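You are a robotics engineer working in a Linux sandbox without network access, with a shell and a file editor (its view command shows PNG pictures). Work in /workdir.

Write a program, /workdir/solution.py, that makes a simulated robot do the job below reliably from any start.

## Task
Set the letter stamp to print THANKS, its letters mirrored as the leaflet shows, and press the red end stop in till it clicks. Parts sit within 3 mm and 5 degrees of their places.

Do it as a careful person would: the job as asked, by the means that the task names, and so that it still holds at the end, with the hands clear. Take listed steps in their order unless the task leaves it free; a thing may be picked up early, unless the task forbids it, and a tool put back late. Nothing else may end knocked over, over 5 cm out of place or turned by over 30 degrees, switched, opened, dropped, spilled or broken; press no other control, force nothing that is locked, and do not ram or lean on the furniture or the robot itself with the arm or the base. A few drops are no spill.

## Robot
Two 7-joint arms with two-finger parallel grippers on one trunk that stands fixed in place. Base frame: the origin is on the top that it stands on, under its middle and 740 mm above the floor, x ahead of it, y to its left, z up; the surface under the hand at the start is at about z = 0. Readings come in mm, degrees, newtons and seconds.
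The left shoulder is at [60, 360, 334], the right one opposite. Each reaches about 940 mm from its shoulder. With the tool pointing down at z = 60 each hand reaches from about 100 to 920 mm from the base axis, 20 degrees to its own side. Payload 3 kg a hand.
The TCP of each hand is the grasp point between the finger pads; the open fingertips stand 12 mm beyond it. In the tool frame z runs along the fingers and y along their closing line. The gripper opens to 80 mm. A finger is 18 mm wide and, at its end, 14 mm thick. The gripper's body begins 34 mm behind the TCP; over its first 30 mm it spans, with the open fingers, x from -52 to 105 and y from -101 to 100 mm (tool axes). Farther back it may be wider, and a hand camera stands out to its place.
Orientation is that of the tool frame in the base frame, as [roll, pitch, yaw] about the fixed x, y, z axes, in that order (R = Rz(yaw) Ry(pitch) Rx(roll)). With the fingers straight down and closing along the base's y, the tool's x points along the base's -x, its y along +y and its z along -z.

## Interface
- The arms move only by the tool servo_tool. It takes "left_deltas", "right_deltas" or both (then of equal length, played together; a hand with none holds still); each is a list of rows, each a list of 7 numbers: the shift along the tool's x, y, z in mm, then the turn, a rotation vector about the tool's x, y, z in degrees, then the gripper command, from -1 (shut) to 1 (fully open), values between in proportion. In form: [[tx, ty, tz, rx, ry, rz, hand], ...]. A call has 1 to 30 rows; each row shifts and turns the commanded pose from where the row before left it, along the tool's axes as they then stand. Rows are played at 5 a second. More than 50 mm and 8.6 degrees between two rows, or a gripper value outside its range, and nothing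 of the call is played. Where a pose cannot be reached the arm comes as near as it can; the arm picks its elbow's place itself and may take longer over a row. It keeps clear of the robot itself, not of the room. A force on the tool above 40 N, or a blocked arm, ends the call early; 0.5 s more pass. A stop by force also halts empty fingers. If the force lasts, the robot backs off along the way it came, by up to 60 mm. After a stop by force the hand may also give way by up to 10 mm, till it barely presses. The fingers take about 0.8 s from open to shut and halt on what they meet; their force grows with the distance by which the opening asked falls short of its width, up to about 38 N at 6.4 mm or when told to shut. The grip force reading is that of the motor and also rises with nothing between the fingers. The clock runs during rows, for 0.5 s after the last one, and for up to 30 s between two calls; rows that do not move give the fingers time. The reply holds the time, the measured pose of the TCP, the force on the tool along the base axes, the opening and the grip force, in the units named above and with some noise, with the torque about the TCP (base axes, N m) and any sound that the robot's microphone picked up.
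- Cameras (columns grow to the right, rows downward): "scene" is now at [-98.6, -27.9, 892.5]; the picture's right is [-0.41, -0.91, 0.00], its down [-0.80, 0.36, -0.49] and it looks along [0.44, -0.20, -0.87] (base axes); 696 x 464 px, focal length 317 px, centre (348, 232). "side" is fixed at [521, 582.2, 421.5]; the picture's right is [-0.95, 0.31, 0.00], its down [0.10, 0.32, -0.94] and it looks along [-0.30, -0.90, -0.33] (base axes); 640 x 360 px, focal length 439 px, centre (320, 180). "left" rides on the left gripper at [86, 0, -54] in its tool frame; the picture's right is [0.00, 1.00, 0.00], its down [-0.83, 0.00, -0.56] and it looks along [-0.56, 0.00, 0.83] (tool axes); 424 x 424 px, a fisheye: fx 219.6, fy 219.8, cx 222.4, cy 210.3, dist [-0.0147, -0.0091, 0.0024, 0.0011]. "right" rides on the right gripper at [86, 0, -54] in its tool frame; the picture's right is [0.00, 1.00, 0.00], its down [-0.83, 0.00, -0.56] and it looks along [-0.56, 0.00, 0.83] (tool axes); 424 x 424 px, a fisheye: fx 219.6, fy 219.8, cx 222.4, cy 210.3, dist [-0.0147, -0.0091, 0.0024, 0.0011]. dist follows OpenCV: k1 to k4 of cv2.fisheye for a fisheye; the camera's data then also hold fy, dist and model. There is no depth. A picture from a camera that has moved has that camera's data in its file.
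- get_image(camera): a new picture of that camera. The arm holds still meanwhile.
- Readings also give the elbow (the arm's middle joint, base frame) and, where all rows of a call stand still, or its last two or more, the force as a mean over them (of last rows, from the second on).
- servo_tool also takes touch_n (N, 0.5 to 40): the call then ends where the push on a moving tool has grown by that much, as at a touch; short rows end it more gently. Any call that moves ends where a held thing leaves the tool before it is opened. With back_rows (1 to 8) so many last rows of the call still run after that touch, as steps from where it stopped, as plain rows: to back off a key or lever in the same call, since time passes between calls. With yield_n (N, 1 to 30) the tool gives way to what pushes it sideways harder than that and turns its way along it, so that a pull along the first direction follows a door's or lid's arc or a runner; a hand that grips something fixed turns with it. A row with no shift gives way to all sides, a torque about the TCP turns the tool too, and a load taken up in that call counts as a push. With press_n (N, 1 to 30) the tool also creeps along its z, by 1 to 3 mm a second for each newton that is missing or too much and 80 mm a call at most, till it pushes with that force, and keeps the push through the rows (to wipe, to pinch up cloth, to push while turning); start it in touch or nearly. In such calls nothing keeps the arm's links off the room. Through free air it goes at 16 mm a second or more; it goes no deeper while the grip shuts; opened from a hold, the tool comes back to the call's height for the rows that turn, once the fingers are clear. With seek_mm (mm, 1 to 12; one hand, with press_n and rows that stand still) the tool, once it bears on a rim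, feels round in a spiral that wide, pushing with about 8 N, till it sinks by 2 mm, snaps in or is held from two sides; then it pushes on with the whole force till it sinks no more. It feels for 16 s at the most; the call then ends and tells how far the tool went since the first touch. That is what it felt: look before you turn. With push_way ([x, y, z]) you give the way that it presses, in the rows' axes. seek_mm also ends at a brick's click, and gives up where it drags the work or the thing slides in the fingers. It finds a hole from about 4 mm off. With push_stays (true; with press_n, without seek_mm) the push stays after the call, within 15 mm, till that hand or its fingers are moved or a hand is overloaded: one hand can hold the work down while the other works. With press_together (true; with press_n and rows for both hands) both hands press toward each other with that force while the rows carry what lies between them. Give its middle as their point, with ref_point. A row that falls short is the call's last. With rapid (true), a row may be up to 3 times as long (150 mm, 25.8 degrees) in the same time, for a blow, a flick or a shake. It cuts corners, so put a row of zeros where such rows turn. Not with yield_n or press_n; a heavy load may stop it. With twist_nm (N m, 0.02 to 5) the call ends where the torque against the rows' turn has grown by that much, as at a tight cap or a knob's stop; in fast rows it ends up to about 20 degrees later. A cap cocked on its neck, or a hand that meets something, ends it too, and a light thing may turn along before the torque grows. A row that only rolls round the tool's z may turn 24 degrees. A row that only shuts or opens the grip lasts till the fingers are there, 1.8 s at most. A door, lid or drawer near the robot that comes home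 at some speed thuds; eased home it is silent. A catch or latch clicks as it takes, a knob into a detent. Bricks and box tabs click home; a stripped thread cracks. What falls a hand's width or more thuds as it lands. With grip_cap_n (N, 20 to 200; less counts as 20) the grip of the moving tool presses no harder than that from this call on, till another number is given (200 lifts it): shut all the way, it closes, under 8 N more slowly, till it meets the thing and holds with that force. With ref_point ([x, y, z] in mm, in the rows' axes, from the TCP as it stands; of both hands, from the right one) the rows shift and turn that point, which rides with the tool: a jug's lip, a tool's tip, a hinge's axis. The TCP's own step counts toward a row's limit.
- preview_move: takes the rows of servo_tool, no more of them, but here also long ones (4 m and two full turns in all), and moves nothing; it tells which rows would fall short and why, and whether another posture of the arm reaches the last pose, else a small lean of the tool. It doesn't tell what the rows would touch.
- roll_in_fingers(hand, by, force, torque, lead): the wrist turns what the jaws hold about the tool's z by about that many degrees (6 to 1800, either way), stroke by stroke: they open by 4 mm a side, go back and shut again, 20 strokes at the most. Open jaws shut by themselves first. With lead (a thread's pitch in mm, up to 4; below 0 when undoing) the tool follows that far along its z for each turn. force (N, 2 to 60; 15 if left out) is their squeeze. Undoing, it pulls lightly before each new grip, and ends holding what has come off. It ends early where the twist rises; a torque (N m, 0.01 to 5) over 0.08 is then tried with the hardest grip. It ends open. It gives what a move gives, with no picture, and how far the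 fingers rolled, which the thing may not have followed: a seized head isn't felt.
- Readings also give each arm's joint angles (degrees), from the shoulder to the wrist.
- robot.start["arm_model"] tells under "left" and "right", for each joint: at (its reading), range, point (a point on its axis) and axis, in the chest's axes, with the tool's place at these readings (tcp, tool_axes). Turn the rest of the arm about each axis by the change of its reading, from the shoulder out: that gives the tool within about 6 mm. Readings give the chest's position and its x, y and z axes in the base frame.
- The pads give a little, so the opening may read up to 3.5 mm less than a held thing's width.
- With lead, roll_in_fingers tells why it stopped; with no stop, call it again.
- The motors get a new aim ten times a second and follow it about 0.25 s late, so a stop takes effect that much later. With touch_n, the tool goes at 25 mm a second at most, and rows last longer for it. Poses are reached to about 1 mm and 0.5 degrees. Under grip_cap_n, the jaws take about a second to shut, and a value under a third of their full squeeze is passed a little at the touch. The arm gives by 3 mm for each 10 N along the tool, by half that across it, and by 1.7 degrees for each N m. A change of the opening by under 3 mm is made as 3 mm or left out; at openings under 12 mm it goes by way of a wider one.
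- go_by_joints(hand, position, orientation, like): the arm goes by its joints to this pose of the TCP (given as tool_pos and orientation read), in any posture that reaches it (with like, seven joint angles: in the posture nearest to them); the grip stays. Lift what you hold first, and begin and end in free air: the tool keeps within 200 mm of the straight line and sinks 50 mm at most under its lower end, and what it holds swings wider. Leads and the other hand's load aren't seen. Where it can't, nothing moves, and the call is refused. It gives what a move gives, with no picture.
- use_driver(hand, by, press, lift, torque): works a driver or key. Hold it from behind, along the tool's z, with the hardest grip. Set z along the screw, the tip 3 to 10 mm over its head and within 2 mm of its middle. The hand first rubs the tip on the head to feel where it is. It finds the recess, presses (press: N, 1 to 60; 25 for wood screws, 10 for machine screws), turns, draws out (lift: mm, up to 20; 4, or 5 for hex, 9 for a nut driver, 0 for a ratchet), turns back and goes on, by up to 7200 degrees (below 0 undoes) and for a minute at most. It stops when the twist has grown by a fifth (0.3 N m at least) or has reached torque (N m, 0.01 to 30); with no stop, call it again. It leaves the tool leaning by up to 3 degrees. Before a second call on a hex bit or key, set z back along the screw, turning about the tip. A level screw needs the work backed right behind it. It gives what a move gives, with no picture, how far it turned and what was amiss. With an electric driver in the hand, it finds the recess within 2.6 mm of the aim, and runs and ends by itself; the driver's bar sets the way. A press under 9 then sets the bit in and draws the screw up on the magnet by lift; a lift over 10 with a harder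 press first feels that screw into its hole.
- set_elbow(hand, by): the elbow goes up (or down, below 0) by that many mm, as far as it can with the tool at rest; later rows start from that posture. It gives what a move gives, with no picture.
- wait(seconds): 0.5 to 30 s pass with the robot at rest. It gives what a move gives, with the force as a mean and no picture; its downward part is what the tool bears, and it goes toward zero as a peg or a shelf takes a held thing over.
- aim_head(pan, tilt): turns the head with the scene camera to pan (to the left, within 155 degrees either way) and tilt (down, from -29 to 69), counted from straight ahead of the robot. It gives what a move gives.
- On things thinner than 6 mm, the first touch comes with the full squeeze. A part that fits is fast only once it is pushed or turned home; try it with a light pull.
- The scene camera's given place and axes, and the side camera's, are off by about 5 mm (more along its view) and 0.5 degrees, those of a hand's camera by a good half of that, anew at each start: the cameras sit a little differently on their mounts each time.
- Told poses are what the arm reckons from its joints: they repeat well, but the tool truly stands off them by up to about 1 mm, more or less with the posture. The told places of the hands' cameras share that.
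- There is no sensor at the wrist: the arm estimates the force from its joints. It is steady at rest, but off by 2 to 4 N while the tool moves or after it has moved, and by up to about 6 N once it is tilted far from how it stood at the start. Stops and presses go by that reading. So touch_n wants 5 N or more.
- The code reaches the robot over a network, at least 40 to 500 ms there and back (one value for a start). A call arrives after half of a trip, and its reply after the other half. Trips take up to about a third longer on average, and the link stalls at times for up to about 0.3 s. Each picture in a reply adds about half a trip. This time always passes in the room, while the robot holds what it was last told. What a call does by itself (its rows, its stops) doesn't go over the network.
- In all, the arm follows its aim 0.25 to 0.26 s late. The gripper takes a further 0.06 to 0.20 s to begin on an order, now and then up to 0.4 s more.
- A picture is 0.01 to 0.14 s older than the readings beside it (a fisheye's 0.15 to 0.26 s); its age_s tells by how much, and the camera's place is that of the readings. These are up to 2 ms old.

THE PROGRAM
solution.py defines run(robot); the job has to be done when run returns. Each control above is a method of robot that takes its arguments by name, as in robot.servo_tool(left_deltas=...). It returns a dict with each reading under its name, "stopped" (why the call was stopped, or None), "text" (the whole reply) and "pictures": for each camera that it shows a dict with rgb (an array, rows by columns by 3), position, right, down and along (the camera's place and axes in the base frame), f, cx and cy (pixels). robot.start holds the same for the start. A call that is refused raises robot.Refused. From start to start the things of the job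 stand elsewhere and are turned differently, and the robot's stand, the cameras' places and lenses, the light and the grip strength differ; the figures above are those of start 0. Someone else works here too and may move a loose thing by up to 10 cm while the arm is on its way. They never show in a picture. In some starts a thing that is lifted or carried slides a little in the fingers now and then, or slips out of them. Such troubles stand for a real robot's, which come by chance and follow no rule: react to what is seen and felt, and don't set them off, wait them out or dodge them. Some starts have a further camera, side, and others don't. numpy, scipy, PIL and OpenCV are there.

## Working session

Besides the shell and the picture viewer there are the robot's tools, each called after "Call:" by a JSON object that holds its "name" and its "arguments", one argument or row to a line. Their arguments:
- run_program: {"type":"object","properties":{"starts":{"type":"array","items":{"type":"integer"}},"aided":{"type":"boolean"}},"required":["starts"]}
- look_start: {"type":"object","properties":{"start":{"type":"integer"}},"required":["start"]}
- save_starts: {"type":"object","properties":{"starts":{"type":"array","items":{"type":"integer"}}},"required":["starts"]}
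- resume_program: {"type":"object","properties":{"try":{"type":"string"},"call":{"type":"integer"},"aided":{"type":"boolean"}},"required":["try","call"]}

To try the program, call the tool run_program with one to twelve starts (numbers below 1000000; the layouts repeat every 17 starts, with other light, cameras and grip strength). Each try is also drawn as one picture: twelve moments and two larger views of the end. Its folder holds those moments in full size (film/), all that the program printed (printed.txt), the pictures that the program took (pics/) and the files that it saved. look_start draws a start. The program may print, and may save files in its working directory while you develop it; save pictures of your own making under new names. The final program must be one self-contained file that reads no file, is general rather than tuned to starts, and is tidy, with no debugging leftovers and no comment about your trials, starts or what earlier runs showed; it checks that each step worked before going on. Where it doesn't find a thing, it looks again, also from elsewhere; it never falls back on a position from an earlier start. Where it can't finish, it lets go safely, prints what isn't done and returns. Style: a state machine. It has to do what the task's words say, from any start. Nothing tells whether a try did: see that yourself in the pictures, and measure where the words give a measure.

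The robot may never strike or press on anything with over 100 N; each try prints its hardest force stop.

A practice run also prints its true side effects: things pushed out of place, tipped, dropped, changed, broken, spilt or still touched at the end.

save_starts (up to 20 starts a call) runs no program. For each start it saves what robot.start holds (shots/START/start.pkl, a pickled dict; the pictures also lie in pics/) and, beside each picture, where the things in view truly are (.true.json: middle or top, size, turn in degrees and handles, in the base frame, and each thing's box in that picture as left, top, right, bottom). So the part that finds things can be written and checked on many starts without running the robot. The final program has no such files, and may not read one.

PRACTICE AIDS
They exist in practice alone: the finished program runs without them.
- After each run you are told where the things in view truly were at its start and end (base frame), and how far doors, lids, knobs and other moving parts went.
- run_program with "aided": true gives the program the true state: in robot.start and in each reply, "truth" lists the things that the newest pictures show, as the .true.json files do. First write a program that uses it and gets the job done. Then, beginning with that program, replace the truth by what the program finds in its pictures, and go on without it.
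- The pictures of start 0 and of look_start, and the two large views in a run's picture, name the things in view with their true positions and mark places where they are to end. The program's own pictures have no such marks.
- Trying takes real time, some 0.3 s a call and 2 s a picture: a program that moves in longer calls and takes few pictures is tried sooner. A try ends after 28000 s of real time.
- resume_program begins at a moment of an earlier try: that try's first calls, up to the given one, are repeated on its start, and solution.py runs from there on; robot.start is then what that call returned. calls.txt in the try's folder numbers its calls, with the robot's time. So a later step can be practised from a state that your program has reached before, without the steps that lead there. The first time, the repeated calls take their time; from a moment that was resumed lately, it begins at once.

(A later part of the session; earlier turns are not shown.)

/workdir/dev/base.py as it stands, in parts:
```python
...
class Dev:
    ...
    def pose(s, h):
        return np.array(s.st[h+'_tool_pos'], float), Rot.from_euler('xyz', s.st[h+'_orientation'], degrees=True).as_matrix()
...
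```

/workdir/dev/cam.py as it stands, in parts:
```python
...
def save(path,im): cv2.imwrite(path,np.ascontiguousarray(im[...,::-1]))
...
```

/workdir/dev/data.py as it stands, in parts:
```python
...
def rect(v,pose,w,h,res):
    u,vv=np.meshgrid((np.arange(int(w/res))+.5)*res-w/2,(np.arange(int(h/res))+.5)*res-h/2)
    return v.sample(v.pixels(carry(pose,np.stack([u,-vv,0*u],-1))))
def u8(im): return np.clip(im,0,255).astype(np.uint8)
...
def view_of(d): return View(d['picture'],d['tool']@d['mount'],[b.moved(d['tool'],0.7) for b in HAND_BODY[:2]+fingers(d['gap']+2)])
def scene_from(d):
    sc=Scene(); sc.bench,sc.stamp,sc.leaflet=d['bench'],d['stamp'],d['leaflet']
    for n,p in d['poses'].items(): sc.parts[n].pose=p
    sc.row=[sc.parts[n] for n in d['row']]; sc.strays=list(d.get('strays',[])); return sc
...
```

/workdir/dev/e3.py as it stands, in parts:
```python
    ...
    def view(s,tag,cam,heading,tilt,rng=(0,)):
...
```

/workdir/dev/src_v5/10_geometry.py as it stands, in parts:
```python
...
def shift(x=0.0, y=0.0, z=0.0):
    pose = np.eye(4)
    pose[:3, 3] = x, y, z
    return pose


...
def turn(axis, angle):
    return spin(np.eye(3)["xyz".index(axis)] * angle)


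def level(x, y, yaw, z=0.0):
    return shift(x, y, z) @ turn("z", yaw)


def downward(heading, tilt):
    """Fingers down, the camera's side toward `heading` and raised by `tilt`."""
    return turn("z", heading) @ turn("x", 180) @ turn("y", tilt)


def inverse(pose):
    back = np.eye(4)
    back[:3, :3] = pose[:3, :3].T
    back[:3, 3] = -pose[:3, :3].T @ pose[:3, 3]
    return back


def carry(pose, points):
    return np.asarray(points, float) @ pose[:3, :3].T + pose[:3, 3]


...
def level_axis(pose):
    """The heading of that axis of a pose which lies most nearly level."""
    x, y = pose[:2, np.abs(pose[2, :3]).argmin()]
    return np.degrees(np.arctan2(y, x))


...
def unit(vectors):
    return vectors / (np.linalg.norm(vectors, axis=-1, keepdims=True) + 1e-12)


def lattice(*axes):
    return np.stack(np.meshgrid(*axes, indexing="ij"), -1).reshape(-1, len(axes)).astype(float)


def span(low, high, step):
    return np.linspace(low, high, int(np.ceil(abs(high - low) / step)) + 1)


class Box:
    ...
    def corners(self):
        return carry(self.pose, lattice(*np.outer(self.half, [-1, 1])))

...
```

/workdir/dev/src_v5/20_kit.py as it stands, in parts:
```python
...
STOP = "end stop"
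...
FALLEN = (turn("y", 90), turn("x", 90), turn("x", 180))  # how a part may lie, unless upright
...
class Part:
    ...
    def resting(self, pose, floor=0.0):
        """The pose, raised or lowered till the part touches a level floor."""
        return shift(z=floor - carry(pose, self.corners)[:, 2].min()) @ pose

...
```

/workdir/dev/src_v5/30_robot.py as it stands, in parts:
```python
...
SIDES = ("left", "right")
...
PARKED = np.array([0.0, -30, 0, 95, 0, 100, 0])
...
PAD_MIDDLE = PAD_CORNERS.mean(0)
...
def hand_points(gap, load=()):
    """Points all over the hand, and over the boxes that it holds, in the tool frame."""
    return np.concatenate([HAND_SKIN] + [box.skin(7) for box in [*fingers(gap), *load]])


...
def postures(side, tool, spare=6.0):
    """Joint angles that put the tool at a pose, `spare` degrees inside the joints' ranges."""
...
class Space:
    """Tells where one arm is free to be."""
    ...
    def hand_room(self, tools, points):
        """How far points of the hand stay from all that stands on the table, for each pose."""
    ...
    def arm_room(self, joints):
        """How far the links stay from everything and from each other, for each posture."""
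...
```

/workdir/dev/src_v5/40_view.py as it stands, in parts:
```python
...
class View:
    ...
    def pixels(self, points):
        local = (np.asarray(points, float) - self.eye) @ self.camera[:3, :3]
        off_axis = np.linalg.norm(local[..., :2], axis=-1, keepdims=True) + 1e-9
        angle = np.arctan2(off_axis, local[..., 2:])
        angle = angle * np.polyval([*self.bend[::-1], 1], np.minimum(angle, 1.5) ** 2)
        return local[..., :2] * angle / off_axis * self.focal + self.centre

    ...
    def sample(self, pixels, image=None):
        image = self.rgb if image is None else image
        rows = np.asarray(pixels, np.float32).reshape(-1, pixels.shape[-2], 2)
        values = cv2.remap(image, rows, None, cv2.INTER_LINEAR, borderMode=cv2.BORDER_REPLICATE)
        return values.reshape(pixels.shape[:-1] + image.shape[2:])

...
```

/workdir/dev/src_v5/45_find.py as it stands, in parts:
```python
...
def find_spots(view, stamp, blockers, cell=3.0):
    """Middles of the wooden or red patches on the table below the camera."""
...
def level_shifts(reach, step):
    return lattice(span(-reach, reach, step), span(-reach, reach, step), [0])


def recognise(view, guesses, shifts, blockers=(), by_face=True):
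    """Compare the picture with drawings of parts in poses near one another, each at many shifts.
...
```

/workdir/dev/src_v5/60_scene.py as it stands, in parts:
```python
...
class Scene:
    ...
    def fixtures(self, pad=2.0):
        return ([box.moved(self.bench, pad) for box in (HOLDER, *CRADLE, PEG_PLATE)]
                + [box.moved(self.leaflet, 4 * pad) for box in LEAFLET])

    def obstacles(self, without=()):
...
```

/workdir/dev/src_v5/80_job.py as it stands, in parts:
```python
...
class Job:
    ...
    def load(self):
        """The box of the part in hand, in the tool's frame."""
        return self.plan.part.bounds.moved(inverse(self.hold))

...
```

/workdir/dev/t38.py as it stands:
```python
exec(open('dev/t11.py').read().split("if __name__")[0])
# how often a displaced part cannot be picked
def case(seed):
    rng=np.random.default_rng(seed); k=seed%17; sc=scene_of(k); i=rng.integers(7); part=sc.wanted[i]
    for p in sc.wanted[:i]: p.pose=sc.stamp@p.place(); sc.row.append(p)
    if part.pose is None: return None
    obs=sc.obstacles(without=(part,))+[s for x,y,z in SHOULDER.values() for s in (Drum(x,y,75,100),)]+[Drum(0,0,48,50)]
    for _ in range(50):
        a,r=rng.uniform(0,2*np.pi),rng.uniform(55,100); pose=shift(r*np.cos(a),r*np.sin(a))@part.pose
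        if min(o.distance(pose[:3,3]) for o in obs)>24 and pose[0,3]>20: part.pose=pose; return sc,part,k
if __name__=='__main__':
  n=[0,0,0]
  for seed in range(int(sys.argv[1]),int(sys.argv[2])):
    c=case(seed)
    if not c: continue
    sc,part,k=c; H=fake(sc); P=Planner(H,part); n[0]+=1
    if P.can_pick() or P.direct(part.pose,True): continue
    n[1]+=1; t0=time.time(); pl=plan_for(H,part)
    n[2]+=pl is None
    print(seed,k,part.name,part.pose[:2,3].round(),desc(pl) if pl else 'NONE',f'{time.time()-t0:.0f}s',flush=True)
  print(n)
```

```bash
cd /workdir; cat > dev/t39.py <<'E'
exec(open('dev/t38.py').read().split("if __name__")[0].replace("exec(open('dev/t11.py').read().split(\"","#")) if 0 else None
src=open('dev/t38.py').read(); exec(src[:src.index("if __name__=='__main__':\n  n=")])
for seed in map(int,sys.argv[1:]):
    sc,part,k=case(seed); pose=part.pose; obs=sc.obstacles(without=(part,))
    line=f'{seed} L{k} {part.name} {pose[:2,3].round()}'
    rng=np.random.default_rng(0)
    for mode in ('grip','tip'):
      for side in SIDES:
        sp=Space(side,obs,PARKED); found=[]; envok=0
        for _ in range(2500):
            h,t,r=rng.uniform(0,360),rng.uniform(-45,75),rng.uniform(-35,35)
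            R=downward(h,t)@turn('x',r)
            if mode=='grip':
                tool=shift(*pose[:2,3],pose[2,3]+11)@R@shift(*-PAD_MIDDLE); pts=hand_points(42) if _==0 else pts
            else:
                pts=hand_points(0) if _==0 else pts
                tool=shift(*pose[:2,3],28)@R@shift(0,0,-12)
            if carry(tool,pts)[:,2].min()<1: continue
            if sp.hand_room(tool,pts)[0]<=0: continue
            envok+=1
            J=postures(side,tool)
            if len(J) and sp.arm_room(J).max()>0: found.append((h,t,r))
        f=np.array(found).reshape(-1,3)
        line+=f' | {mode} {side[0]} env{envok} ok{len(f)}'
        if len(f): b=f[np.abs(f[:,2]).argmin()]; line+=f' {b.round()}'
    print(line,flush=True)
E
sed -i 1d dev/t39.py
(timeout 550 python3 dev/t39.py 64 87 113 146 173 185 202 255 268 > /tmp/a1 2>&1 &) ; timeout 550 python3 dev/t39.py 302 308 324 328 389 394 428 445 > /tmp/a2 2>&1; sleep 8; cat /tmp/a1 /tmp/a2
```

```text
64 L13 N [ 189. -337.] | grip l env0 ok0 | grip r env0 ok0 | tip l env2 ok1 [232.  20. -32.] | tip r env2 ok0
87 L2 K [ 221. -491.] | grip l env7 ok0 | grip r env7 ok1 [249.  53. -15.] | tip l env18 ok4 [240.  43.  -5.] | tip r env22 ok18 [228.  63.  -3.]
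113 L11 A [ 446. -477.] | grip l env2 ok0 | grip r env5 ok2 [87.  2. -9.] | tip l env12 ok0 | tip r env8 ok4 [87. -0. -4.]
146 L10 end stop [ 159. -292.] | grip l env0 ok0 | grip r env1 ok1 [207.  56.   4.] | tip l env89 ok87 [196.  61.   0.] | tip r env95 ok83 [192.  61.  -1.]
173 L3 S [  77. -247.] | grip l env0 ok0 | grip r env0 ok0 | tip l env12 ok7 [ 81. -45.  -2.] | tip r env15 ok5 [259.  58.  -0.]
185 L15 H [ 139. -276.] | grip l env0 ok0 | grip r env0 ok0 | tip l env9 ok6 [ 44. -38.  -4.] | tip r env17 ok12 [241.  66.   4.]
202 L15 H [ 165. -385.] | grip l env0 ok0 | grip r env0 ok0 | tip l env0 ok0 | tip r env0 ok0
255 L0 H [ 165. -311.] | grip l env0 ok0 | grip r env0 ok0 | tip l env14 ok5 [ 19. -38.  -1.] | tip r env19 ok0
268 L13 K [  65. -248.] | grip l env0 ok0 | grip r env0 ok0 | tip l env1 ok0 | tip r env1 ok0
302 L13 S [ 195. -306.] | grip l env2 ok1 [ 51. -35. -18.] | grip r env4 ok2 [161.  34.   9.] | tip l env20 ok16 [ 50. -28.  -6.] | tip r env12 ok5 [ 45. -24. -12.]
308 L2 K [ 229. -501.] | grip l env15 ok2 [238.  53.   4.] | grip r env13 ok8 [245.  45.   2.] | tip l env26 ok10 [246.  49.  -5.] | tip r env26 ok18 [242.  39.   1.]
324 L1 N [ 180. -267.] | grip l env0 ok0 | grip r env0 ok0 | tip l env4 ok4 [ 46. -12. -24.] | tip r env3 ok2 [ 53. -19. -26.]
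328 L5 H [ 141. -293.] | grip l env0 ok0 | grip r env0 ok0 | tip l env0 ok0 | tip r env0 ok0
389 L15 H [ 160. -371.] | grip l env0 ok0 | grip r env0 ok0 | tip l env0 ok0 | tip r env0 ok0
394 L3 H [ 199. -478.] | grip l env1 ok0 | grip r env0 ok0 | tip l env0 ok0 | tip r env0 ok0
428 L3 H [ 154. -440.] | grip l env0 ok0 | grip r env0 ok0 | tip l env2 ok0 | tip r env4 ok4 [189.  65.  -5.]
445 L3 H [ 158. -467.] | grip l env0 ok0 | grip r env0 ok0 | tip l env0 ok0 | tip r env0 ok0
```

```bash
cd /workdir; cat dev/hooks.py; ls runs | tr '\n' ' '
```

```text
# ---- development only
import pickle, time, traceback
np.set_printoptions(suppress=True, precision=1, linewidth=200)
_LOG = open('trace.txt', 'w'); _VIEWS = []; _JOB = []
def _say(*a): print(*a, file=_LOG, flush=True)
def _fmt(T): return f'{T[:3,3]}{rotation_vector(T)}'
_n0 = Arm._note
def _note(self, reply):
    r = _n0(self, reply); J = _JOB[0]
    h = ' '.join(l for l in reply['text'].splitlines() if 'heard' in l)
    if h: h += str([k for k in reply if 'heard' in k or 'sound' in k])
    t = self.tool; rel = carry(inverse(J.scene.stamp), t[:3,3]) if J.scene.stamp is not None else t[:3,3]
    _say(f"   #{_CALLS[0]} t{reply['time']:.0f} {self.side[0]} {t[:3,3]} rel{rel} h{heading_of(t):.0f} t{tilt_of(t):.0f} gap{self.gap:.1f} F{self.force} q{self.joints.round().astype(int).tolist()}", h, ('STOP ' + r) if r else '')
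    return r
Arm._note = _note
_l0 = Arm.look
def _look(self):
    pics = []; p0 = self.picture
    def grab():
        pics.append(p0()); return pics[-1]
    self.picture = grab
    v = _l0(self); del self.picture; J = _JOB[0]
    _VIEWS.append(dict(call=_CALLS[0], picture=pics[0], tool=self.tool, mount=self.mount, gap=self.gap, side=self.side, hold=J.hold, part=J.plan and J.plan.part.name,
        bench=J.scene.bench, stamp=J.scene.stamp, leaflet=J.scene.leaflet, poses={n: None if p.pose is None else p.pose.copy() for n, p in J.scene.parts.items()}, row=[p.name for p in J.scene.row], state=_STATE[0],
        joints={s: a.joints for s, a in J.hands.arms.items()}, strays=list(J.scene.strays)))
    _say(f'   look {len(_VIEWS)-1} (call {_CALLS[0]})'); return v
Arm.look = _look
_STATE = ['']; _CALLS = [0]
def _wrap(name):
    f = getattr(Job, name)
    def g(self):
        _STATE[0] = name; _say(name.upper(), f'cpu{time.process_time():.0f}')
        try: r = f(self)
        except Setback as e: _say('  SETBACK', e); raise
        if r in (State.APPROACH, State.FETCH):
            p = self.plan; _say('  plan', p.part.name, p.side, 'stage' if p.rest is not None else 'slot', 'tilt', round(tilt_of(p.pick.tool)), p.pose[:3,3], round(heading_of(p.pose)), 'up', p.pose[2,:3], '->', p.put.tool[:3,3], round(tilt_of(p.put.tool)))
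        if name in ('survey', 'search', 'set_down', 'review'): _say('  known', {n: (*p.pose[:3,3].round().tolist(), round(heading_of(p.pose))) for n, p in self.scene.parts.items() if p.pose is not None and p not in self.scene.row}, 'strays', self.scene.strays)
        return r
    setattr(Job, name, g)
for _s in State:
    if _s is not State.DONE: _wrap(_s.name.lower())
_s0 = Scene.find_in_slot
def _fis(self, view, part, *a):
    p = _s0(self, view, part, *a); _say('  inslot', part.name, None if p is None else _fmt(inverse(self.stamp @ part.place()) @ p)); return p
Scene.find_in_slot = _fis
_h0 = find_hold
def find_hold(view, part, tool, hold):
    h = _h0(view, part, tool, hold)
    _say('  hold change', part.name, None if h is None else _fmt(hold @ inverse(h))); return h
_f0 = fit_holder
def fit_holder(view, stamp, *a):
    r = _f0(view, stamp, *a); _say('  holder', r[0][:3,3], f'{heading_of(r[0]):.2f} share {r[1]:.2f}'); return r
_r0 = refine
def refine(*a, **k):
    m = _r0(*a, **k)
    if _STATE[0] not in ('survey', 'search', 'approach'): _say(f'    refine {m.part.name} {a[1].score:.2f}->{m.score:.2f}')
    return m
class _Counting:
    def __init__(self, robot): self._r = robot
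    def __getattr__(self, k):
        v = getattr(self._r, k)
        if not callable(v) or k == 'Refused': return v
        def g(*a, **kw):
            _CALLS[0] += 1
            try: return v(*a, **kw)
            except self._r.Refused as e: _say('   REFUSED', k, str(e)[:120]); raise
        return g
def run(robot):
    job = Job(_Counting(robot)); _JOB.append(job)
    try: job.run()
    finally: pickle.dump(_VIEWS, open('views.pkl', 'wb'))
002_start10 003_start0 004_start0 005_start14 005_start3 005_start7 006_start9 007_start102 007_start103 007_start106 007_start112 008_start103 009_start102 010_start200 010_start201 010_start202 010_start203 010_start204 010_start205 010_start206 010_start207 010_start208 010_start209 010_start210 010_start211 011_start200 011_start207 011_start210 011_start300 011_start301 011_start302 011_start307 011_start314 011_start315 011_start316 012_start307 013_start13 014_start13 015_start13 016_start316 016_start319 016_start322 016_start324 016_start327 016_start333 017_start400 017_start401 017_start402 017_start403 017_start404 017_start405 017_start406 017_start407 017_start408 017_start409 017_start410 017_start411 
```

```bash
cd /workdir; cat > dev/t40.py <<'E'
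import re,glob,numpy as np
for f in sorted(glob.glob('runs/01[0167]*/trace.txt')):
    last={}; staged=None; L=open(f).read().splitlines(); missed=False
    for l in L:
        if 'missed' in l: missed=True
        m=re.match(r'  plan (.+?) (left|right) (\w+) tilt (-?\d+) \[\s*(\S+)\s+(\S+)\s+(\S+)\s*\]',l)
        if m:
            n=m[1]; p=np.array([float(m[5]),float(m[6])])
            if n in last and missed and np.linalg.norm(p-last[n])>30:
                print(f.split('/')[1],n,last[n],'->',p,round(np.linalg.norm(p-last[n])),'foot',round(np.linalg.norm(p-[60,-360])), 'was',round(np.linalg.norm(last[n]-[60,-360])))
            last[n]=p; missed=False
E
python3 dev/t40.py
```

```text
011_start315 N [ 324.7 -152.3] -> [474.8 -87.9] 163 foot 496 was 336
017_start408 N [ 325.5 -146.2] -> [ 219.7 -190.2] 115 foot 233 was 341
```

```bash
cd /workdir; grep -c "missed" runs/01[67]*/trace.txt | tr '\n' ' '; grep -E "SETBACK|  plan " runs/017_start411/trace.txt | head -12;  grep -E "SETBACK|  plan " runs/017_start402/trace.txt | head -12; cat > dev/t40.py <<'E'
import re,glob,numpy as np
for f in sorted(glob.glob('runs/01[0167]*/trace.txt')):
    last={}; L=open(f).read().splitlines(); gripped=set()
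    cur=None
    for l in L:
        if l.startswith('CARRY') or l.startswith('GRIP') and 0: last.pop(cur,None)
        m=re.match(r'  plan (.+?) (left|right) (\w+) tilt (-?\d+) \[\s*(\S+)\s+(\S+)\s+(\S+?)\s*\]',l)
        if m:
            cur=n=m[1]; p=np.array([float(m[5]),float(m[6])])
            if n in last and np.linalg.norm(p-last[n])>30:
                print(f.split('/')[1],n,last[n],'->',p,round(np.linalg.norm(p-last[n])),'foot',round(np.linalg.norm(p-[60,-360])), 'was',round(np.linalg.norm(last[n]-[60,-360])))
            last[n]=p
E
python3 dev/t40.py
```

```text
runs/016_start316/trace.txt:0 runs/016_start319/trace.txt:1 runs/016_start322/trace.txt:1 runs/016_start324/trace.txt:0 runs/016_start327/trace.txt:1 runs/016_start333/trace.txt:0 runs/017_start400/trace.txt:0 runs/017_start401/trace.txt:1 runs/017_start402/trace.txt:1 runs/017_start403/trace.txt:0 runs/017_start404/trace.txt:0 runs/017_start405/trace.txt:0 runs/017_start406/trace.txt:0 runs/017_start407/trace.txt:0 runs/017_start408/trace.txt:2 runs/017_start409/trace.txt:3 runs/017_start410/trace.txt:1 runs/017_start411/trace.txt:1   plan T left slot tilt 0 [ 206.  -116.4   12. ] 6 up [0. 0. 1.] -> [ 325.2 -237.4   89. ] 0
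  plan H left stage tilt 30 [ 221.6 -392.3   12. ] 176 up [0. 0. 1.] -> [ 206.9 -152.9   24.5] 30
  SETBACK the fingers missed the letter H
  plan H left stage tilt 30 [ 221.1 -392.2   12. ] 176 up [0. 0. 1.] -> [ 206.9 -152.9   24.5] 30
  SETBACK no hand reaches the letter H
  SETBACK no hand reaches the letter H
  SETBACK no hand reaches the letter H
  SETBACK no hand reaches the letter H
  SETBACK no hand reaches the letter H
  SETBACK no hand reaches the letter H
  SETBACK no hand reaches the letter H
  SETBACK no hand reaches the letter H
  plan T left stage tilt -18 [ 245.2 -123.9   12. ] -128 up [0. 0. 1.] -> [242.9 -71.1  24.8] -18
  plan T left slot tilt 24 [244.1 -73.5  12. ] -150 up [0. 0. 1.] -> [ 324.2 -236.    91.6] 24
  plan H left stage tilt 0 [ 192.5 -213.    12. ] 132 up [0. 0. 1.] -> [ 344.8 -351.7   25. ] 0
  SETBACK the fingers missed the letter H
  plan H left stage tilt 0 [ 192.8 -212.8   12. ] 133 up [0. 0. 1.] -> [ 344.8 -351.7   25. ] 0
  plan H left slot tilt 24 [ 237.3 -132.2   12. ] -51 up [0. 0. 1.] -> [ 325.7 -212.3   91.6] 24
  plan A right stage tilt -18 [ 368.5 -477.3   12. ] -62 up [0. 0. 1.] -> [ 343.7 -352.3   24.8] -18
  plan A left slot tilt 0 [ 344.7 -352.2   12. ] 76 up [0. 0. 1.] -> [ 325.6 -190.4   89. ] 0
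  plan N left slot tilt 0 [193.7 -25.4  12. ] 174 up [0. 0. 1.] -> [ 325.7 -166.2   89. ] 0
  plan K left slot tilt 0 [362.5 -34.4  12. ] 76 up [0. 0. 1.] -> [ 325.4 -142.2   89. ] 0
  plan S left slot tilt 0 [491.3  62.3  12. ] 79 up [0. 0. 1.] -> [ 325.7 -121.1   89. ] 0
  plan end stop left slot tilt -10 [ 178.4 -126.6    8. ] -79 up [-1.  0.  0.] -> [325.6 -97.   83.7] 80
010_start201 S [339.1  89. ] -> [372.1 151.7] 71 foot 599 was 529
010_start209 T [437.8 -57.8] -> [361.7 -37.5] 79 foot 442 was 484
010_start211 T [185.3 -82.4] -> [254.2 -90.8] 69 foot 332 was 305
011_start207 T [ 205. -116.] -> [260.5 -82.1] 65 foot 343 was 284
011_start300 H [ 166.2 -191.8] -> [ 117.5 -220.3] 56 foot 151 was 199
011_start301 A [ 375.9 -454.2] -> [ 397.4 -402.5] 56 foot 340 was 330
011_start314 A [ 225.2 -286.1] -> [ 152.9 -223.5] 96 foot 165 was 181
011_start315 N [ 324.7 -152.3] -> [474.8 -87.9] 163 foot 496 was 336
016_start319 H [ 185.2 -437.8] -> [ 198.1 -361.9] 77 foot 138 was 147
016_start322 N [110.1 -16.9] -> [156.3  53.3] 84 foot 424 was 347
016_start327 K [ 158.2 -219.3] -> [  80.8 -234.7] 79 foot 127 was 172
017_start401 N [ 354.8 -218.5] -> [ 423.9 -239.4] 72 foot 383 was 327
017_start402 H [ 192.8 -212.8] -> [ 237.3 -132.2] 92 foot 289 was 198
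017_start408 T [ 188.5 -255.3] -> [ 203.9 -350.1] 96 foot 144 was 166
017_start408 N [ 325.5 -146.2] -> [ 219.7 -190.2] 115 foot 233 was 341
017_start409 H [ 364.4 -178.6] -> [ 422.6 -212.2] 67 foot 392 was 354
017_start410 T [ 249.4 -264.6] -> [ 189.3 -209.4] 82 foot 198 was 212
```

```bash
cd /workdir; cat > dev/t39.py <<'E'
src=open('dev/t38.py').read(); exec(src[:src.index("if __name__=='__main__':\n  n=")])
for seed in map(int,sys.argv[1:]):
    if seed==0:
        V=load('017_start411'); d=V[-1]; sc=scene_from(d); part=sc.parts['H']; part.pose=level(210,-487,175,12); sc.strays=[]; k=3
    else: sc,part,k=case(seed)
    pose=part.pose; obs=sc.obstacles(without=(part,))
    line=f'{seed} L{k} {part.name} {pose[:2,3].round()}'
    top=carry(pose,part.body.corners())[:,2].max()
    rng=np.random.default_rng(0)
    sp={s:Space(s,obs,PARKED) for s in SIDES}; found=[]; PT={w:hand_points(w+6) for w in range(10,50)}
    for _ in range(30000):
        h,t,r,a=rng.uniform(0,360),rng.uniform(-50,75),rng.choice([0,0,0,-10,10,-20,20]),rng.choice([0,-6,6,-11,11,-15,15])
        frame=level(*pose[:2,3],h); width=2*np.abs(carry(inverse(frame)@pose,part.corners)[:,1]).max()
        tool=shift(*carry(frame,(a,0,top)))@downward(h,t)@turn('x',r)@shift(*-PAD_MIDDLE); pts=PT[int(width)]
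        if carry(tool,pts)[:,2].min()<1: continue
        if sp['left'].hand_room(tool,pts[::7])[0]<=0 or sp['left'].hand_room(tool,pts)[0]<=0: continue
        for s in SIDES:
            J=postures(s,tool)
            if len(J) and sp[s].arm_room(J).max()>0: found.append((h,t,r,a,s=='left'))
    f=np.array(found).reshape(-1,5)
    line+=f' n{len(f)} noroll{(f[:,2]==0).sum()} roll10 {(abs(f[:,2])==10).sum()} aside<=6 {(abs(f[:,3])<=6).sum()} <=11 {(abs(f[:,3])<=11).sum()}'
    if len(f): b=f[(np.abs(f[:,2])+abs(f[:,3])).argmin()]; line+=f' {b.round()}'
    print(line,flush=True)
E
(timeout 570 python3 dev/t39.py 0 64 87 113 146 173 185 202 255 > /tmp/a1 2>&1 &) ; timeout 570 python3 dev/t39.py 268 302 308 324 328 389 394 428 445 > /tmp/a2 2>&1; sleep 8; cat /tmp/a1 /tmp/a2
```

```text
0 L3 H [ 210. -487.] n11 noroll3 roll10 1 aside<=6 0 <=11 4 [223.  60.   0. -11.   0.]
64 L13 N [ 189. -337.] n16 noroll15 roll10 1 aside<=6 1 <=11 3 [338. -30.   0.   6.   1.]
87 L2 K [ 221. -491.] n72 noroll18 roll10 25 aside<=6 14 <=11 35 [231.  50.   0.  -6.   0.]
113 L11 A [ 446. -477.] n13 noroll0 roll10 2 aside<=6 9 <=11 13 [ 93.   0. -20.   0.   0.]
146 L10 end stop [ 159. -292.] n90 noroll90 roll10 0 aside<=6 7 <=11 40 [216.  54.   0.  -6.   1.]
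173 L3 S [  77. -247.] n143 noroll81 roll10 29 aside<=6 8 <=11 66 [259.  56.   0.  -6.   0.]
185 L15 H [ 139. -276.] n100 noroll50 roll10 21 aside<=6 5 <=11 36 [ 45. -40.   0.   6.   1.]
202 L15 H [ 165. -385.] n0 noroll0 roll10 0 aside<=6 0 <=11 0
255 L0 H [ 165. -311.] n27 noroll13 roll10 6 aside<=6 3 <=11 11 [ 32. -38.   0.   6.   1.]
268 L13 K [  65. -248.] n68 noroll41 roll10 9 aside<=6 0 <=11 22 [ 95. -39.   0.  11.   1.]
302 L13 S [ 195. -306.] n99 noroll4 roll10 36 aside<=6 35 <=11 62 [ 41. -14.   0.   6.   1.]
308 L2 K [ 229. -501.] n210 noroll111 roll10 50 aside<=6 83 <=11 151 [245.  53.   0.   0.   0.]
324 L1 N [ 180. -267.] n4 noroll1 roll10 1 aside<=6 1 <=11 2 [35.  3.  0. 15.  0.]
328 L5 H [ 141. -293.] n1 noroll1 roll10 0 aside<=6 0 <=11 0 [ 43. -39.   0.  15.   1.]
389 L15 H [ 160. -371.] n0 noroll0 roll10 0 aside<=6 0 <=11 0
394 L3 H [ 199. -478.] n2 noroll1 roll10 1 aside<=6 0 <=11 0 [217.  61.   0. -15.   0.]
428 L3 H [ 154. -440.] n2 noroll0 roll10 1 aside<=6 0 <=11 0 [176.  60.  10. -15.   0.]
445 L3 H [ 158. -467.] n0 noroll0 roll10 0 aside<=6 0 <=11 0
```

```bash
cd /workdir; grep -nE "SETBACK|  plan |look |^[A-Z_]+ |known" runs/017_start409/trace.txt | sed -n '30,110p' | cut -c1-170; cat dev/t16.py
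```

```text
78:SEARCH cpu11
81:   look 9 (call 55)
82:  known {'H': (423.0, -212.0, 17.0, 63), 'A': (393.0, -290.0, 12.0, 150), 'N': (151.0, -219.0, 12.0, 152), 'K': (288.0, -384.0, 12.0, 21), 'S': (129.0, -26.0, 12.0, 38
83:CHOOSE cpu13
84:  plan H left stage tilt 30 [ 422.6 -212.2   17. ] 63 up [ 0.  0. -1.] -> [ 393.8 -401.2   28.5] 30
85:APPROACH cpu15
90:   look 10 (call 60)
91:GRIP cpu16
96:  SETBACK the left arm was stopped: stopped in row 5 (left hand): the held thing left the tool; the commanded pose is now the measured one
97:RECOVER cpu16
99:CHOOSE cpu16
100:SEARCH cpu16
104:   look 11 (call 69)
107:   look 12 (call 72)
108:  known {'H': (421.0, -202.0, 12.0, 172), 'A': (393.0, -290.0, 12.0, 151), 'N': (151.0, -219.0, 12.0, 152), 'K': (288.0, -385.0, 12.0, 22), 'S': (129.0, -26.0, 12.0, 
109:CHOOSE cpu17
110:  plan H left stage tilt 30 [ 421.2 -202.3   12. ] 172 up [-1.  0.  0.] -> [ 393.8 -401.2   23.5] 30
111:APPROACH cpu19
115:   look 13 (call 76)
116:GRIP cpu20
121:CARRY cpu20
123:SET_DOWN cpu20
129:   look 14 (call 87)
140:  known {'H': (396.0, -403.0, 13.0, -121), 'A': (393.0, -290.0, 12.0, 151), 'N': (151.0, -219.0, 12.0, 152), 'K': (288.0, -383.0, 12.0, 23), 'S': (129.0, -26.0, 12.0,
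141:CHOOSE cpu20
142:  plan H right stage tilt -32 [ 396.3 -402.6   13. ] -121 up [0. 1. 0.] -> [ 398.1 -403.7   19.8] 48
143:APPROACH cpu22
154:   look 15 (call 98)
155:GRIP cpu23
160:  SETBACK the right arm was stopped: stopped in row 7 (right hand): the held thing left the tool; the commanded pose is now the measured one
161:RECOVER cpu23
163:CHOOSE cpu23
164:SEARCH cpu23
168:   look 16 (call 107)
171:   look 17 (call 110)
174:   look 18 (call 113)
179:   look 19 (call 118)
180:  known {'H': (405.0, -375.0, 17.0, 140), 'A': (393.0, -290.0, 12.0, 151), 'N': (151.0, -219.0, 12.0, 152), 'K': (288.0, -385.0, 12.0, 21), 'S': (129.0, -26.0, 12.0, 
181:CHOOSE cpu27
182:  plan H right stage tilt -32 [ 405.3 -375.3   17. ] 140 up [ 0.  0. -1.] -> [ 397.8 -403.5   19.7] 48
183:APPROACH cpu28
188:   look 20 (call 123)
189:GRIP cpu29
193:  SETBACK the fingers missed the letter H
194:RECOVER cpu29
197:CHOOSE cpu29
198:  plan H right stage tilt -32 [ 400.7 -380.1   17. ] 141 up [ 0.  0. -1.] -> [ 397.8 -403.5   19.7] 48
199:APPROACH cpu30
204:   look 21 (call 133)
205:GRIP cpu31
209:  SETBACK the fingers missed the letter H
210:RECOVER cpu31
213:CHOOSE cpu31
214:  plan H right stage tilt -32 [ 401.9 -381.5   17. ] 141 up [ 0.  0. -1.] -> [ 397.8 -403.5   19.7] 48
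215:APPROACH cpu33
219:   look 22 (call 142)
220:GRIP cpu33
224:  SETBACK the fingers missed the letter H
225:RECOVER cpu33
228:CHOOSE cpu33
229:  plan H right stage tilt -32 [ 403.5 -380.6   17. ] 51 up [ 0.  0. -1.] -> [ 397.6 -403.4   19.7] 48
230:APPROACH cpu35
234:   look 23 (call 151)
235:GRIP cpu36
240:CARRY cpu36
243:SET_DOWN cpu36
249:   look 24 (call 163)
262:  known {'H': (389.0, -402.0, 12.0, 58), 'A': (393.0, -290.0, 12.0, 151), 'N': (151.0, -219.0, 12.0, 152), 'K': (288.0, -384.0, 12.0, 23), 'S': (129.0, -26.0, 12.0, 3
263:CHOOSE cpu37
264:  plan H right stage tilt 20 [ 388.5 -401.9   12. ] 58 up [-1.  0.  0.] -> [ 396.2 -403.4   23.8] 20
265:APPROACH cpu39
269:   look 25 (call 167)
270:GRIP cpu39
275:CARRY cpu40
277:SET_DOWN cpu40
283:   look 26 (call 178)
308:  known {'H': (396.0, -403.0, 13.0, 32), 'A': (393.0, -290.0, 12.0, 151), 'N': (151.0, -219.0, 12.0, 152), 'K': (288.0, -384.0, 12.0, 23), 'S': (129.0, -26.0, 12.0, 3
309:CHOOSE cpu41
310:  plan H right stage tilt -32 [ 395.7 -402.9   13. ] 32 up [0. 1. 0.] -> [ 398.1 -403.7   19.8] 48
311:APPROACH cpu42
316:   look 27 (call 183)
exec(open('dev/data.py').read())
from PIL import Image
run=sys.argv[1]; P=np.array(list(map(float,sys.argv[2:5]))); V=load(run); ims=[]
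for i in range(int(sys.argv[5]),int(sys.argv[6])):
    d=V[i]; v=view_of(d)
    if not v.shows(P[None],scene_from(d).fixtures())[0]: continue
    dist=np.linalg.norm(P-v.eye)
    if dist>380: continue
    way=unit(P-v.eye); right=unit(np.cross(way,[0,0,1.])); 
    s=np.linspace(-30,30,260); g=P+s[None,:,None]*right+s[:,None,None]*np.cross(way,right)
    im=np.ascontiguousarray(u8(v.sample(v.pixels(g),np.asarray(d['picture']['rgb'],np.float32))))
    cv2.putText(im,f"{i} d{dist:.0f} el{np.degrees(np.arcsin(-way[2])):.0f}",(5,20),0,0.6,(255,255,0),2); ims.append(im)
c=6
while len(ims)%c: ims.append(0*ims[0])
Image.fromarray(np.vstack([np.hstack(ims[k:k+c]) for k in range(0,len(ims),c)])).save(sys.argv[7])
```

```bash
cd /workdir; cat > dev/t41.py <<'E'
exec(open('dev/data.py').read())
from PIL import Image
ims=[]
def facing2(view,match,tag):
    top = carry(match.pose, match.part.body.corners())[:, 2].max()
    sides = [level(*match.pose[:2, 3], level_axis(match.pose) + yaw, top) for yaw in range(0, 360, 90)]
    lines = lattice(span(9, 17, 1), span(-7, 7, 1), [0]).reshape(9, -1, 3)
    hues = [view.sample(view.pixels(carry(side, lines)), view.hue).mean(1).max() for side in sides]
    im=np.ascontiguousarray(u8(rect(view,sides[0],60,60,0.25)*1.1)); cv2.putText(im,tag,(3,14),0,0.45,(255,255,0),1)
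    cv2.putText(im,' '.join(f'{h*1000:.0f}' for h in hues),(3,232),0,0.45,(255,255,0),1); ims.append(im)
for run in sorted(glob.glob('runs/01[0167]*')):
    run=run[5:]; V=load(run)
    for i,d in enumerate(V[:-1]):
        for n,p in V[i+1]['poses'].items():
            q=d['poses'][n]
            if n==STOP or p is None or p[2,2]>0.7 or p[2,3]>25 or (q is not None and np.allclose(p,q)): continue
            v=view_of(d); sc=scene_from(d); fx=sc.fixtures(); spots=find_spots(v,sc.bench,fx)
            if not len(spots): continue
            spot=min(spots,key=lambda s:np.linalg.norm(s-p[:3,3])); el=unit(v.eye-spot)[2]; dist=np.linalg.norm(v.eye-spot)
            if el<0.85 or dist>265 or np.linalg.norm(spot-p[:3,3])>20: continue
            part=sc.parts[n]
            g=[(part, part.resting(level(*spot[:2], yaw) @ rest)) for rest in FALLEN for yaw in range(0, 360, 10)]
            ms=recognise(v,g,level_shifts(9,1.5),fx,by_face=False)
            best={}
            for m in ms: best.setdefault('down' if m.pose[2,2]<-0.7 else 'side',round(m.score,2))
            facing2(v,ms[0],f'{run[9:]}/{i} {n} el{el:.2f} d{dist:.0f}')
            print(len(ims)-1,run,i,n,'down' if p[2,2]<-0.7 else 'side',best)
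c=7
while len(ims)%c: ims.append(0*ims[0])
Image.fromarray(np.vstack([np.hstack(ims[k:k+c]) for k in range(0,len(ims),c)])).save('v/fall.png')
E
timeout 550 python3 dev/t41.py
```

```text
0 011_start315 17 N side {'side': 0.91, 'down': 0.89}
1 011_start315 19 N side {'side': 0.97, 'down': 0.93}
2 011_start316 10 T side {'side': 0.92, 'down': 0.81}
3 011_start316 13 T side {'side': 0.92, 'down': 0.89}
4 011_start316 15 T side {'side': 0.91, 'down': 0.75}
5 011_start316 17 T side {'side': 0.9, 'down': 0.9}
6 011_start316 19 T side {'down': 0.93, 'side': 0.93}
7 011_start316 21 T side {'side': 0.89, 'down': 0.72}
8 011_start316 23 T side {'side': 0.93, 'down': 0.86}
9 011_start316 28 T side {'side': 0.9, 'down': 0.84}
10 011_start316 31 T side {'side': 0.92, 'down': 0.86}
11 011_start316 33 T side {'down': 0.95, 'side': 0.94}
12 011_start316 43 A side {'side': 0.91, 'down': 0.73}
13 011_start316 45 A side {'side': 0.9, 'down': 0.73}
14 011_start316 47 A side {'side': 0.91, 'down': 0.88}
15 011_start316 49 A side {'side': 0.92, 'down': 0.91}
16 011_start316 51 A side {'side': 0.91, 'down': 0.73}
17 011_start316 53 A side {'side': 0.92, 'down': 0.84}
18 011_start316 55 A side {'side': 0.95, 'down': 0.89}
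19 011_start316 56 A side {'side': 0.9, 'down': 0.75}
20 011_start316 59 A side {'side': 0.9, 'down': 0.87}
21 011_start316 61 A side {'side': 0.9, 'down': 0.88}
22 011_start316 64 A side {'side': 0.92, 'down': 0.87}
23 011_start316 65 A side {'side': 0.9, 'down': 0.67}
24 011_start316 67 A side {'side': 0.91, 'down': 0.73}
25 011_start316 71 A side {'side': 0.9, 'down': 0.89}
26 011_start316 73 A side {'down': 0.94, 'side': 0.93}
27 011_start316 75 A side {'side': 0.9, 'down': 0.87}
28 011_start316 88 K side {'side': 0.89, 'down': 0.73}
29 017_start408 15 H side {'side': 0.94, 'down': 0.94}
30 017_start408 18 H side {'side': 0.91, 'down': 0.78}
31 017_start408 30 N side {'side': 0.93, 'down': 0.91}
32 017_start408 33 N down {'down': 0.9, 'side': 0.89}
33 017_start408 34 N side {'side': 0.88, 'down': 0.88}
34 017_start409 9 H down {'side': 0.97, 'down': 0.96}
35 017_start409 12 H side {'side': 0.91, 'down': 0.85}
36 017_start409 14 H side {'side': 0.92, 'down': 0.88}
37 017_start409 19 H down {'side': 0.95, 'down': 0.95}
38 017_start409 24 H side {'side': 0.95, 'down': 0.92}
39 017_start409 26 H side {'side': 0.95, 'down': 0.92}
40 017_start409 55 S side {'side': 0.95, 'down': 0.76}
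41 017_start409 57 S side {'side': 0.95, 'down': 0.9}
```

View /workdir/v/fall.png

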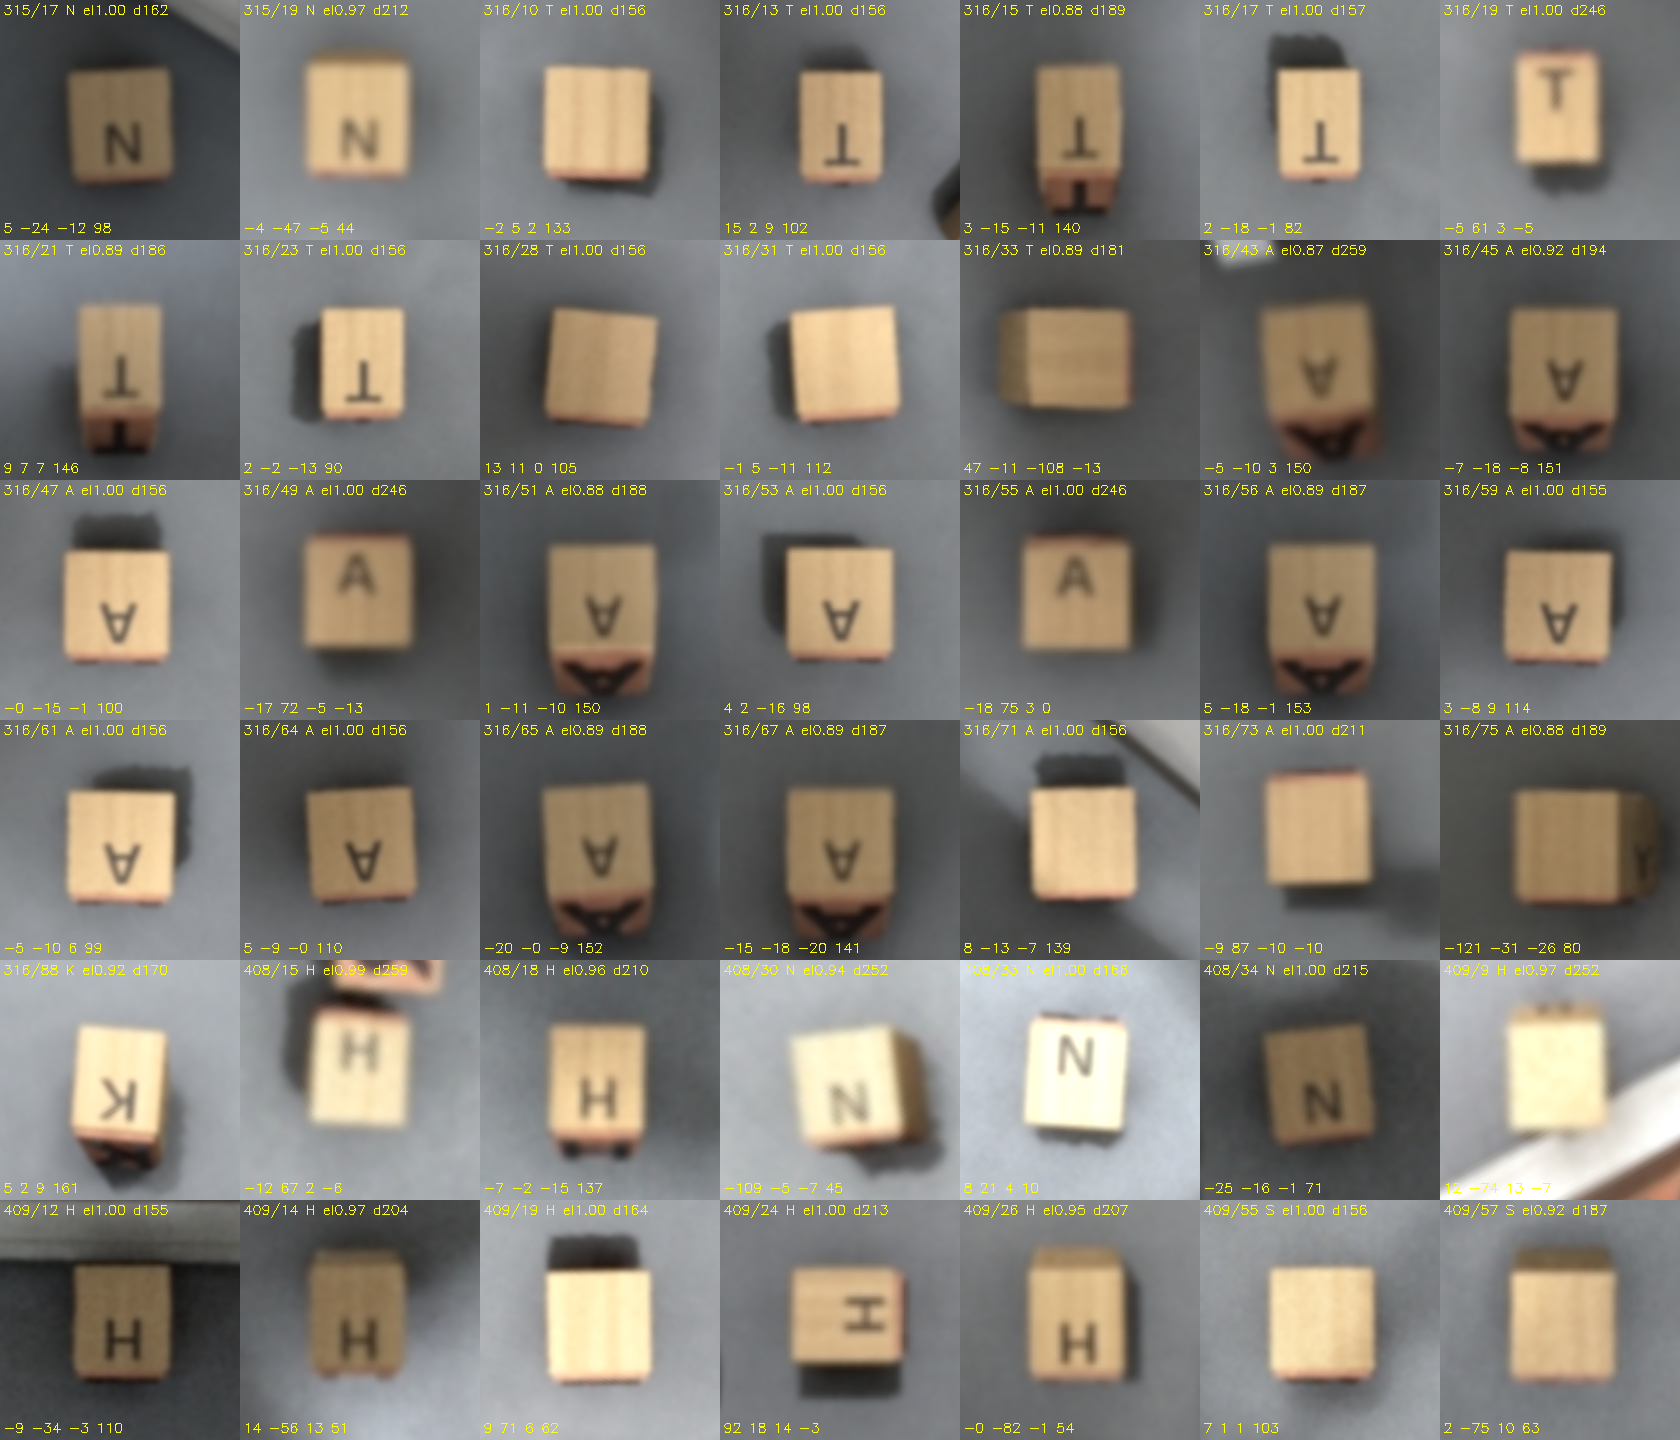

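```bash
cd /workdir; python3 - <<'E'
s=open('dev/t41.py').read()
s=s.replace("    im=np.ascontiguousarray","""    r,g,b=np.log(view.sample(view.pixels(np.array([carry(side,lines) for side in sides])))+10).transpose(3,0,1,2)
    h2=np.minimum((r-2*g+b).mean(2),(r-g).mean(2)).max(1)
    h3=np.minimum((r-2*g+b).mean(2),(r-g).mean(2)-0.03).max(1)
    h4=(r-g-0.6*np.abs(g-b)).mean(2).max(1)
    print(tag.split()[0],*[str((np.sort(h)[::-1][:2]*1000).round().astype(int))+str(np.argmax(h)) for h in (hues,h2,h3,h4)])
    im=np.ascontiguousarray""").replace("            print(len(ims)-1","            0 and print(len(ims)-1")
open('dev/t41.py','w').write(s)
E
timeout 550 python3 dev/t41.py
```

```text
315/17 [98  5]3 [105 -13]3 [105 -15]3 [156   6]3
315/19 [44 -4]3 [49 -7]3 [ 49 -13]3 [91 17]3
316/10 [133   5]3 [142  -3]3 [142  -6]3 [199  19]3
316/13 [102  15]3 [108   5]3 [108  -6]3 [161  22]3
316/15 [140   3]3 [142  -3]3 [142 -18]3 [231  13]3
316/17 [82  2]3 [89 -9]3 [89 -9]3 [135  11]3
316/19 [61  3]1 [68 -1]1 [68 -8]1 [114  13]1
316/21 [146   9]3 [150   1]3 [150 -11]3 [233  14]3
316/23 [90  2]3 [98 -9]3 [ 98 -11]3 [158   9]3
316/28 [105  13]3 [113   7]3 [113  -7]3 [160  26]3
316/31 [112   5]3 [120  -3]3 [120  -9]3 [165  12]3
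316/33 [ 47 -11]0 [ 52 -10]0 [ 52 -16]0 [104  20]0
316/43 [150   3]3 [153   4]3 [153  -1]3 [235  21]3
316/45 [151  -7]3 [153  -7]3 [153 -15]3 [220  12]3
316/47 [100   0]3 [109  -5]3 [109  -9]3 [156  16]3
316/49 [72 -5]1 [82 -8]1 [ 82 -14]1 [142  18]1
316/51 [150   1]3 [151 -10]3 [151 -12]3 [228  15]3
316/53 [98  4]3 [107  -5]3 [107 -14]3 [169  15]3
316/55 [75  3]1 [81  4]1 [81 -4]1 [144  17]1
316/56 [153   5]3 [153   0]3 [153  -4]3 [224  19]3
316/59 [114   9]3 [121   1]3 [121   1]3 [175  22]3
316/61 [99  6]3 [106  -4]3 [106  -4]3 [159  13]3
316/64 [110   5]3 [118   2]3 [118  -9]3 [164  19]3
316/65 [152   0]3 [155  -2]3 [155 -17]3 [222   6]3
316/67 [141 -15]3 [142 -14]3 [142 -20]3 [221   9]3
316/71 [139   8]3 [149  -7]3 [149  -8]3 [199  17]3
316/73 [87 -9]1 [ 96 -10]1 [ 96 -15]1 [139  14]1
316/75 [ 80 -26]3 [ 89 -26]3 [ 89 -26]3 [155   5]3
316/88 [161   9]3 [164  -1]3 [164 -15]3 [224  13]3
408/15 [67  2]1 [68  5]1 [68  5]1 [142  18]1
408/18 [137  -2]3 [140  -3]3 [140 -21]3 [198   3]3
408/30 [45 -5]3 [ 51 -11]3 [ 51 -29]3 [113  16]3
408/33 [21 10]1 [23  8]1 [14 -3]1 [47 13]1
408/34 [71 -1]3 [79 -2]3 [ 79 -17]3 [143  15]3
409/9 [13 12]2 [14  0]0 [ 1 -6]0 [15 15]0
409/12 [110  -3]3 [116  -5]3 [116 -15]3 [202  20]3
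409/14 [51 14]3 [56  9]3 [56 -6]3 [96 23]3
409/19 [71 62]1 [74 67]1 [74 67]1 [120 116]3
409/24 [92 18]0 [101  10]0 [101   2]0 [145  23]0
409/26 [54  0]3 [61  2]3 [61 -5]3 [104  19]3
409/55 [103   7]3 [112   5]3 [112 -11]3 [161  12]3
409/57 [63 10]3 [70  2]3 [70 -4]3 [109  13]3
```

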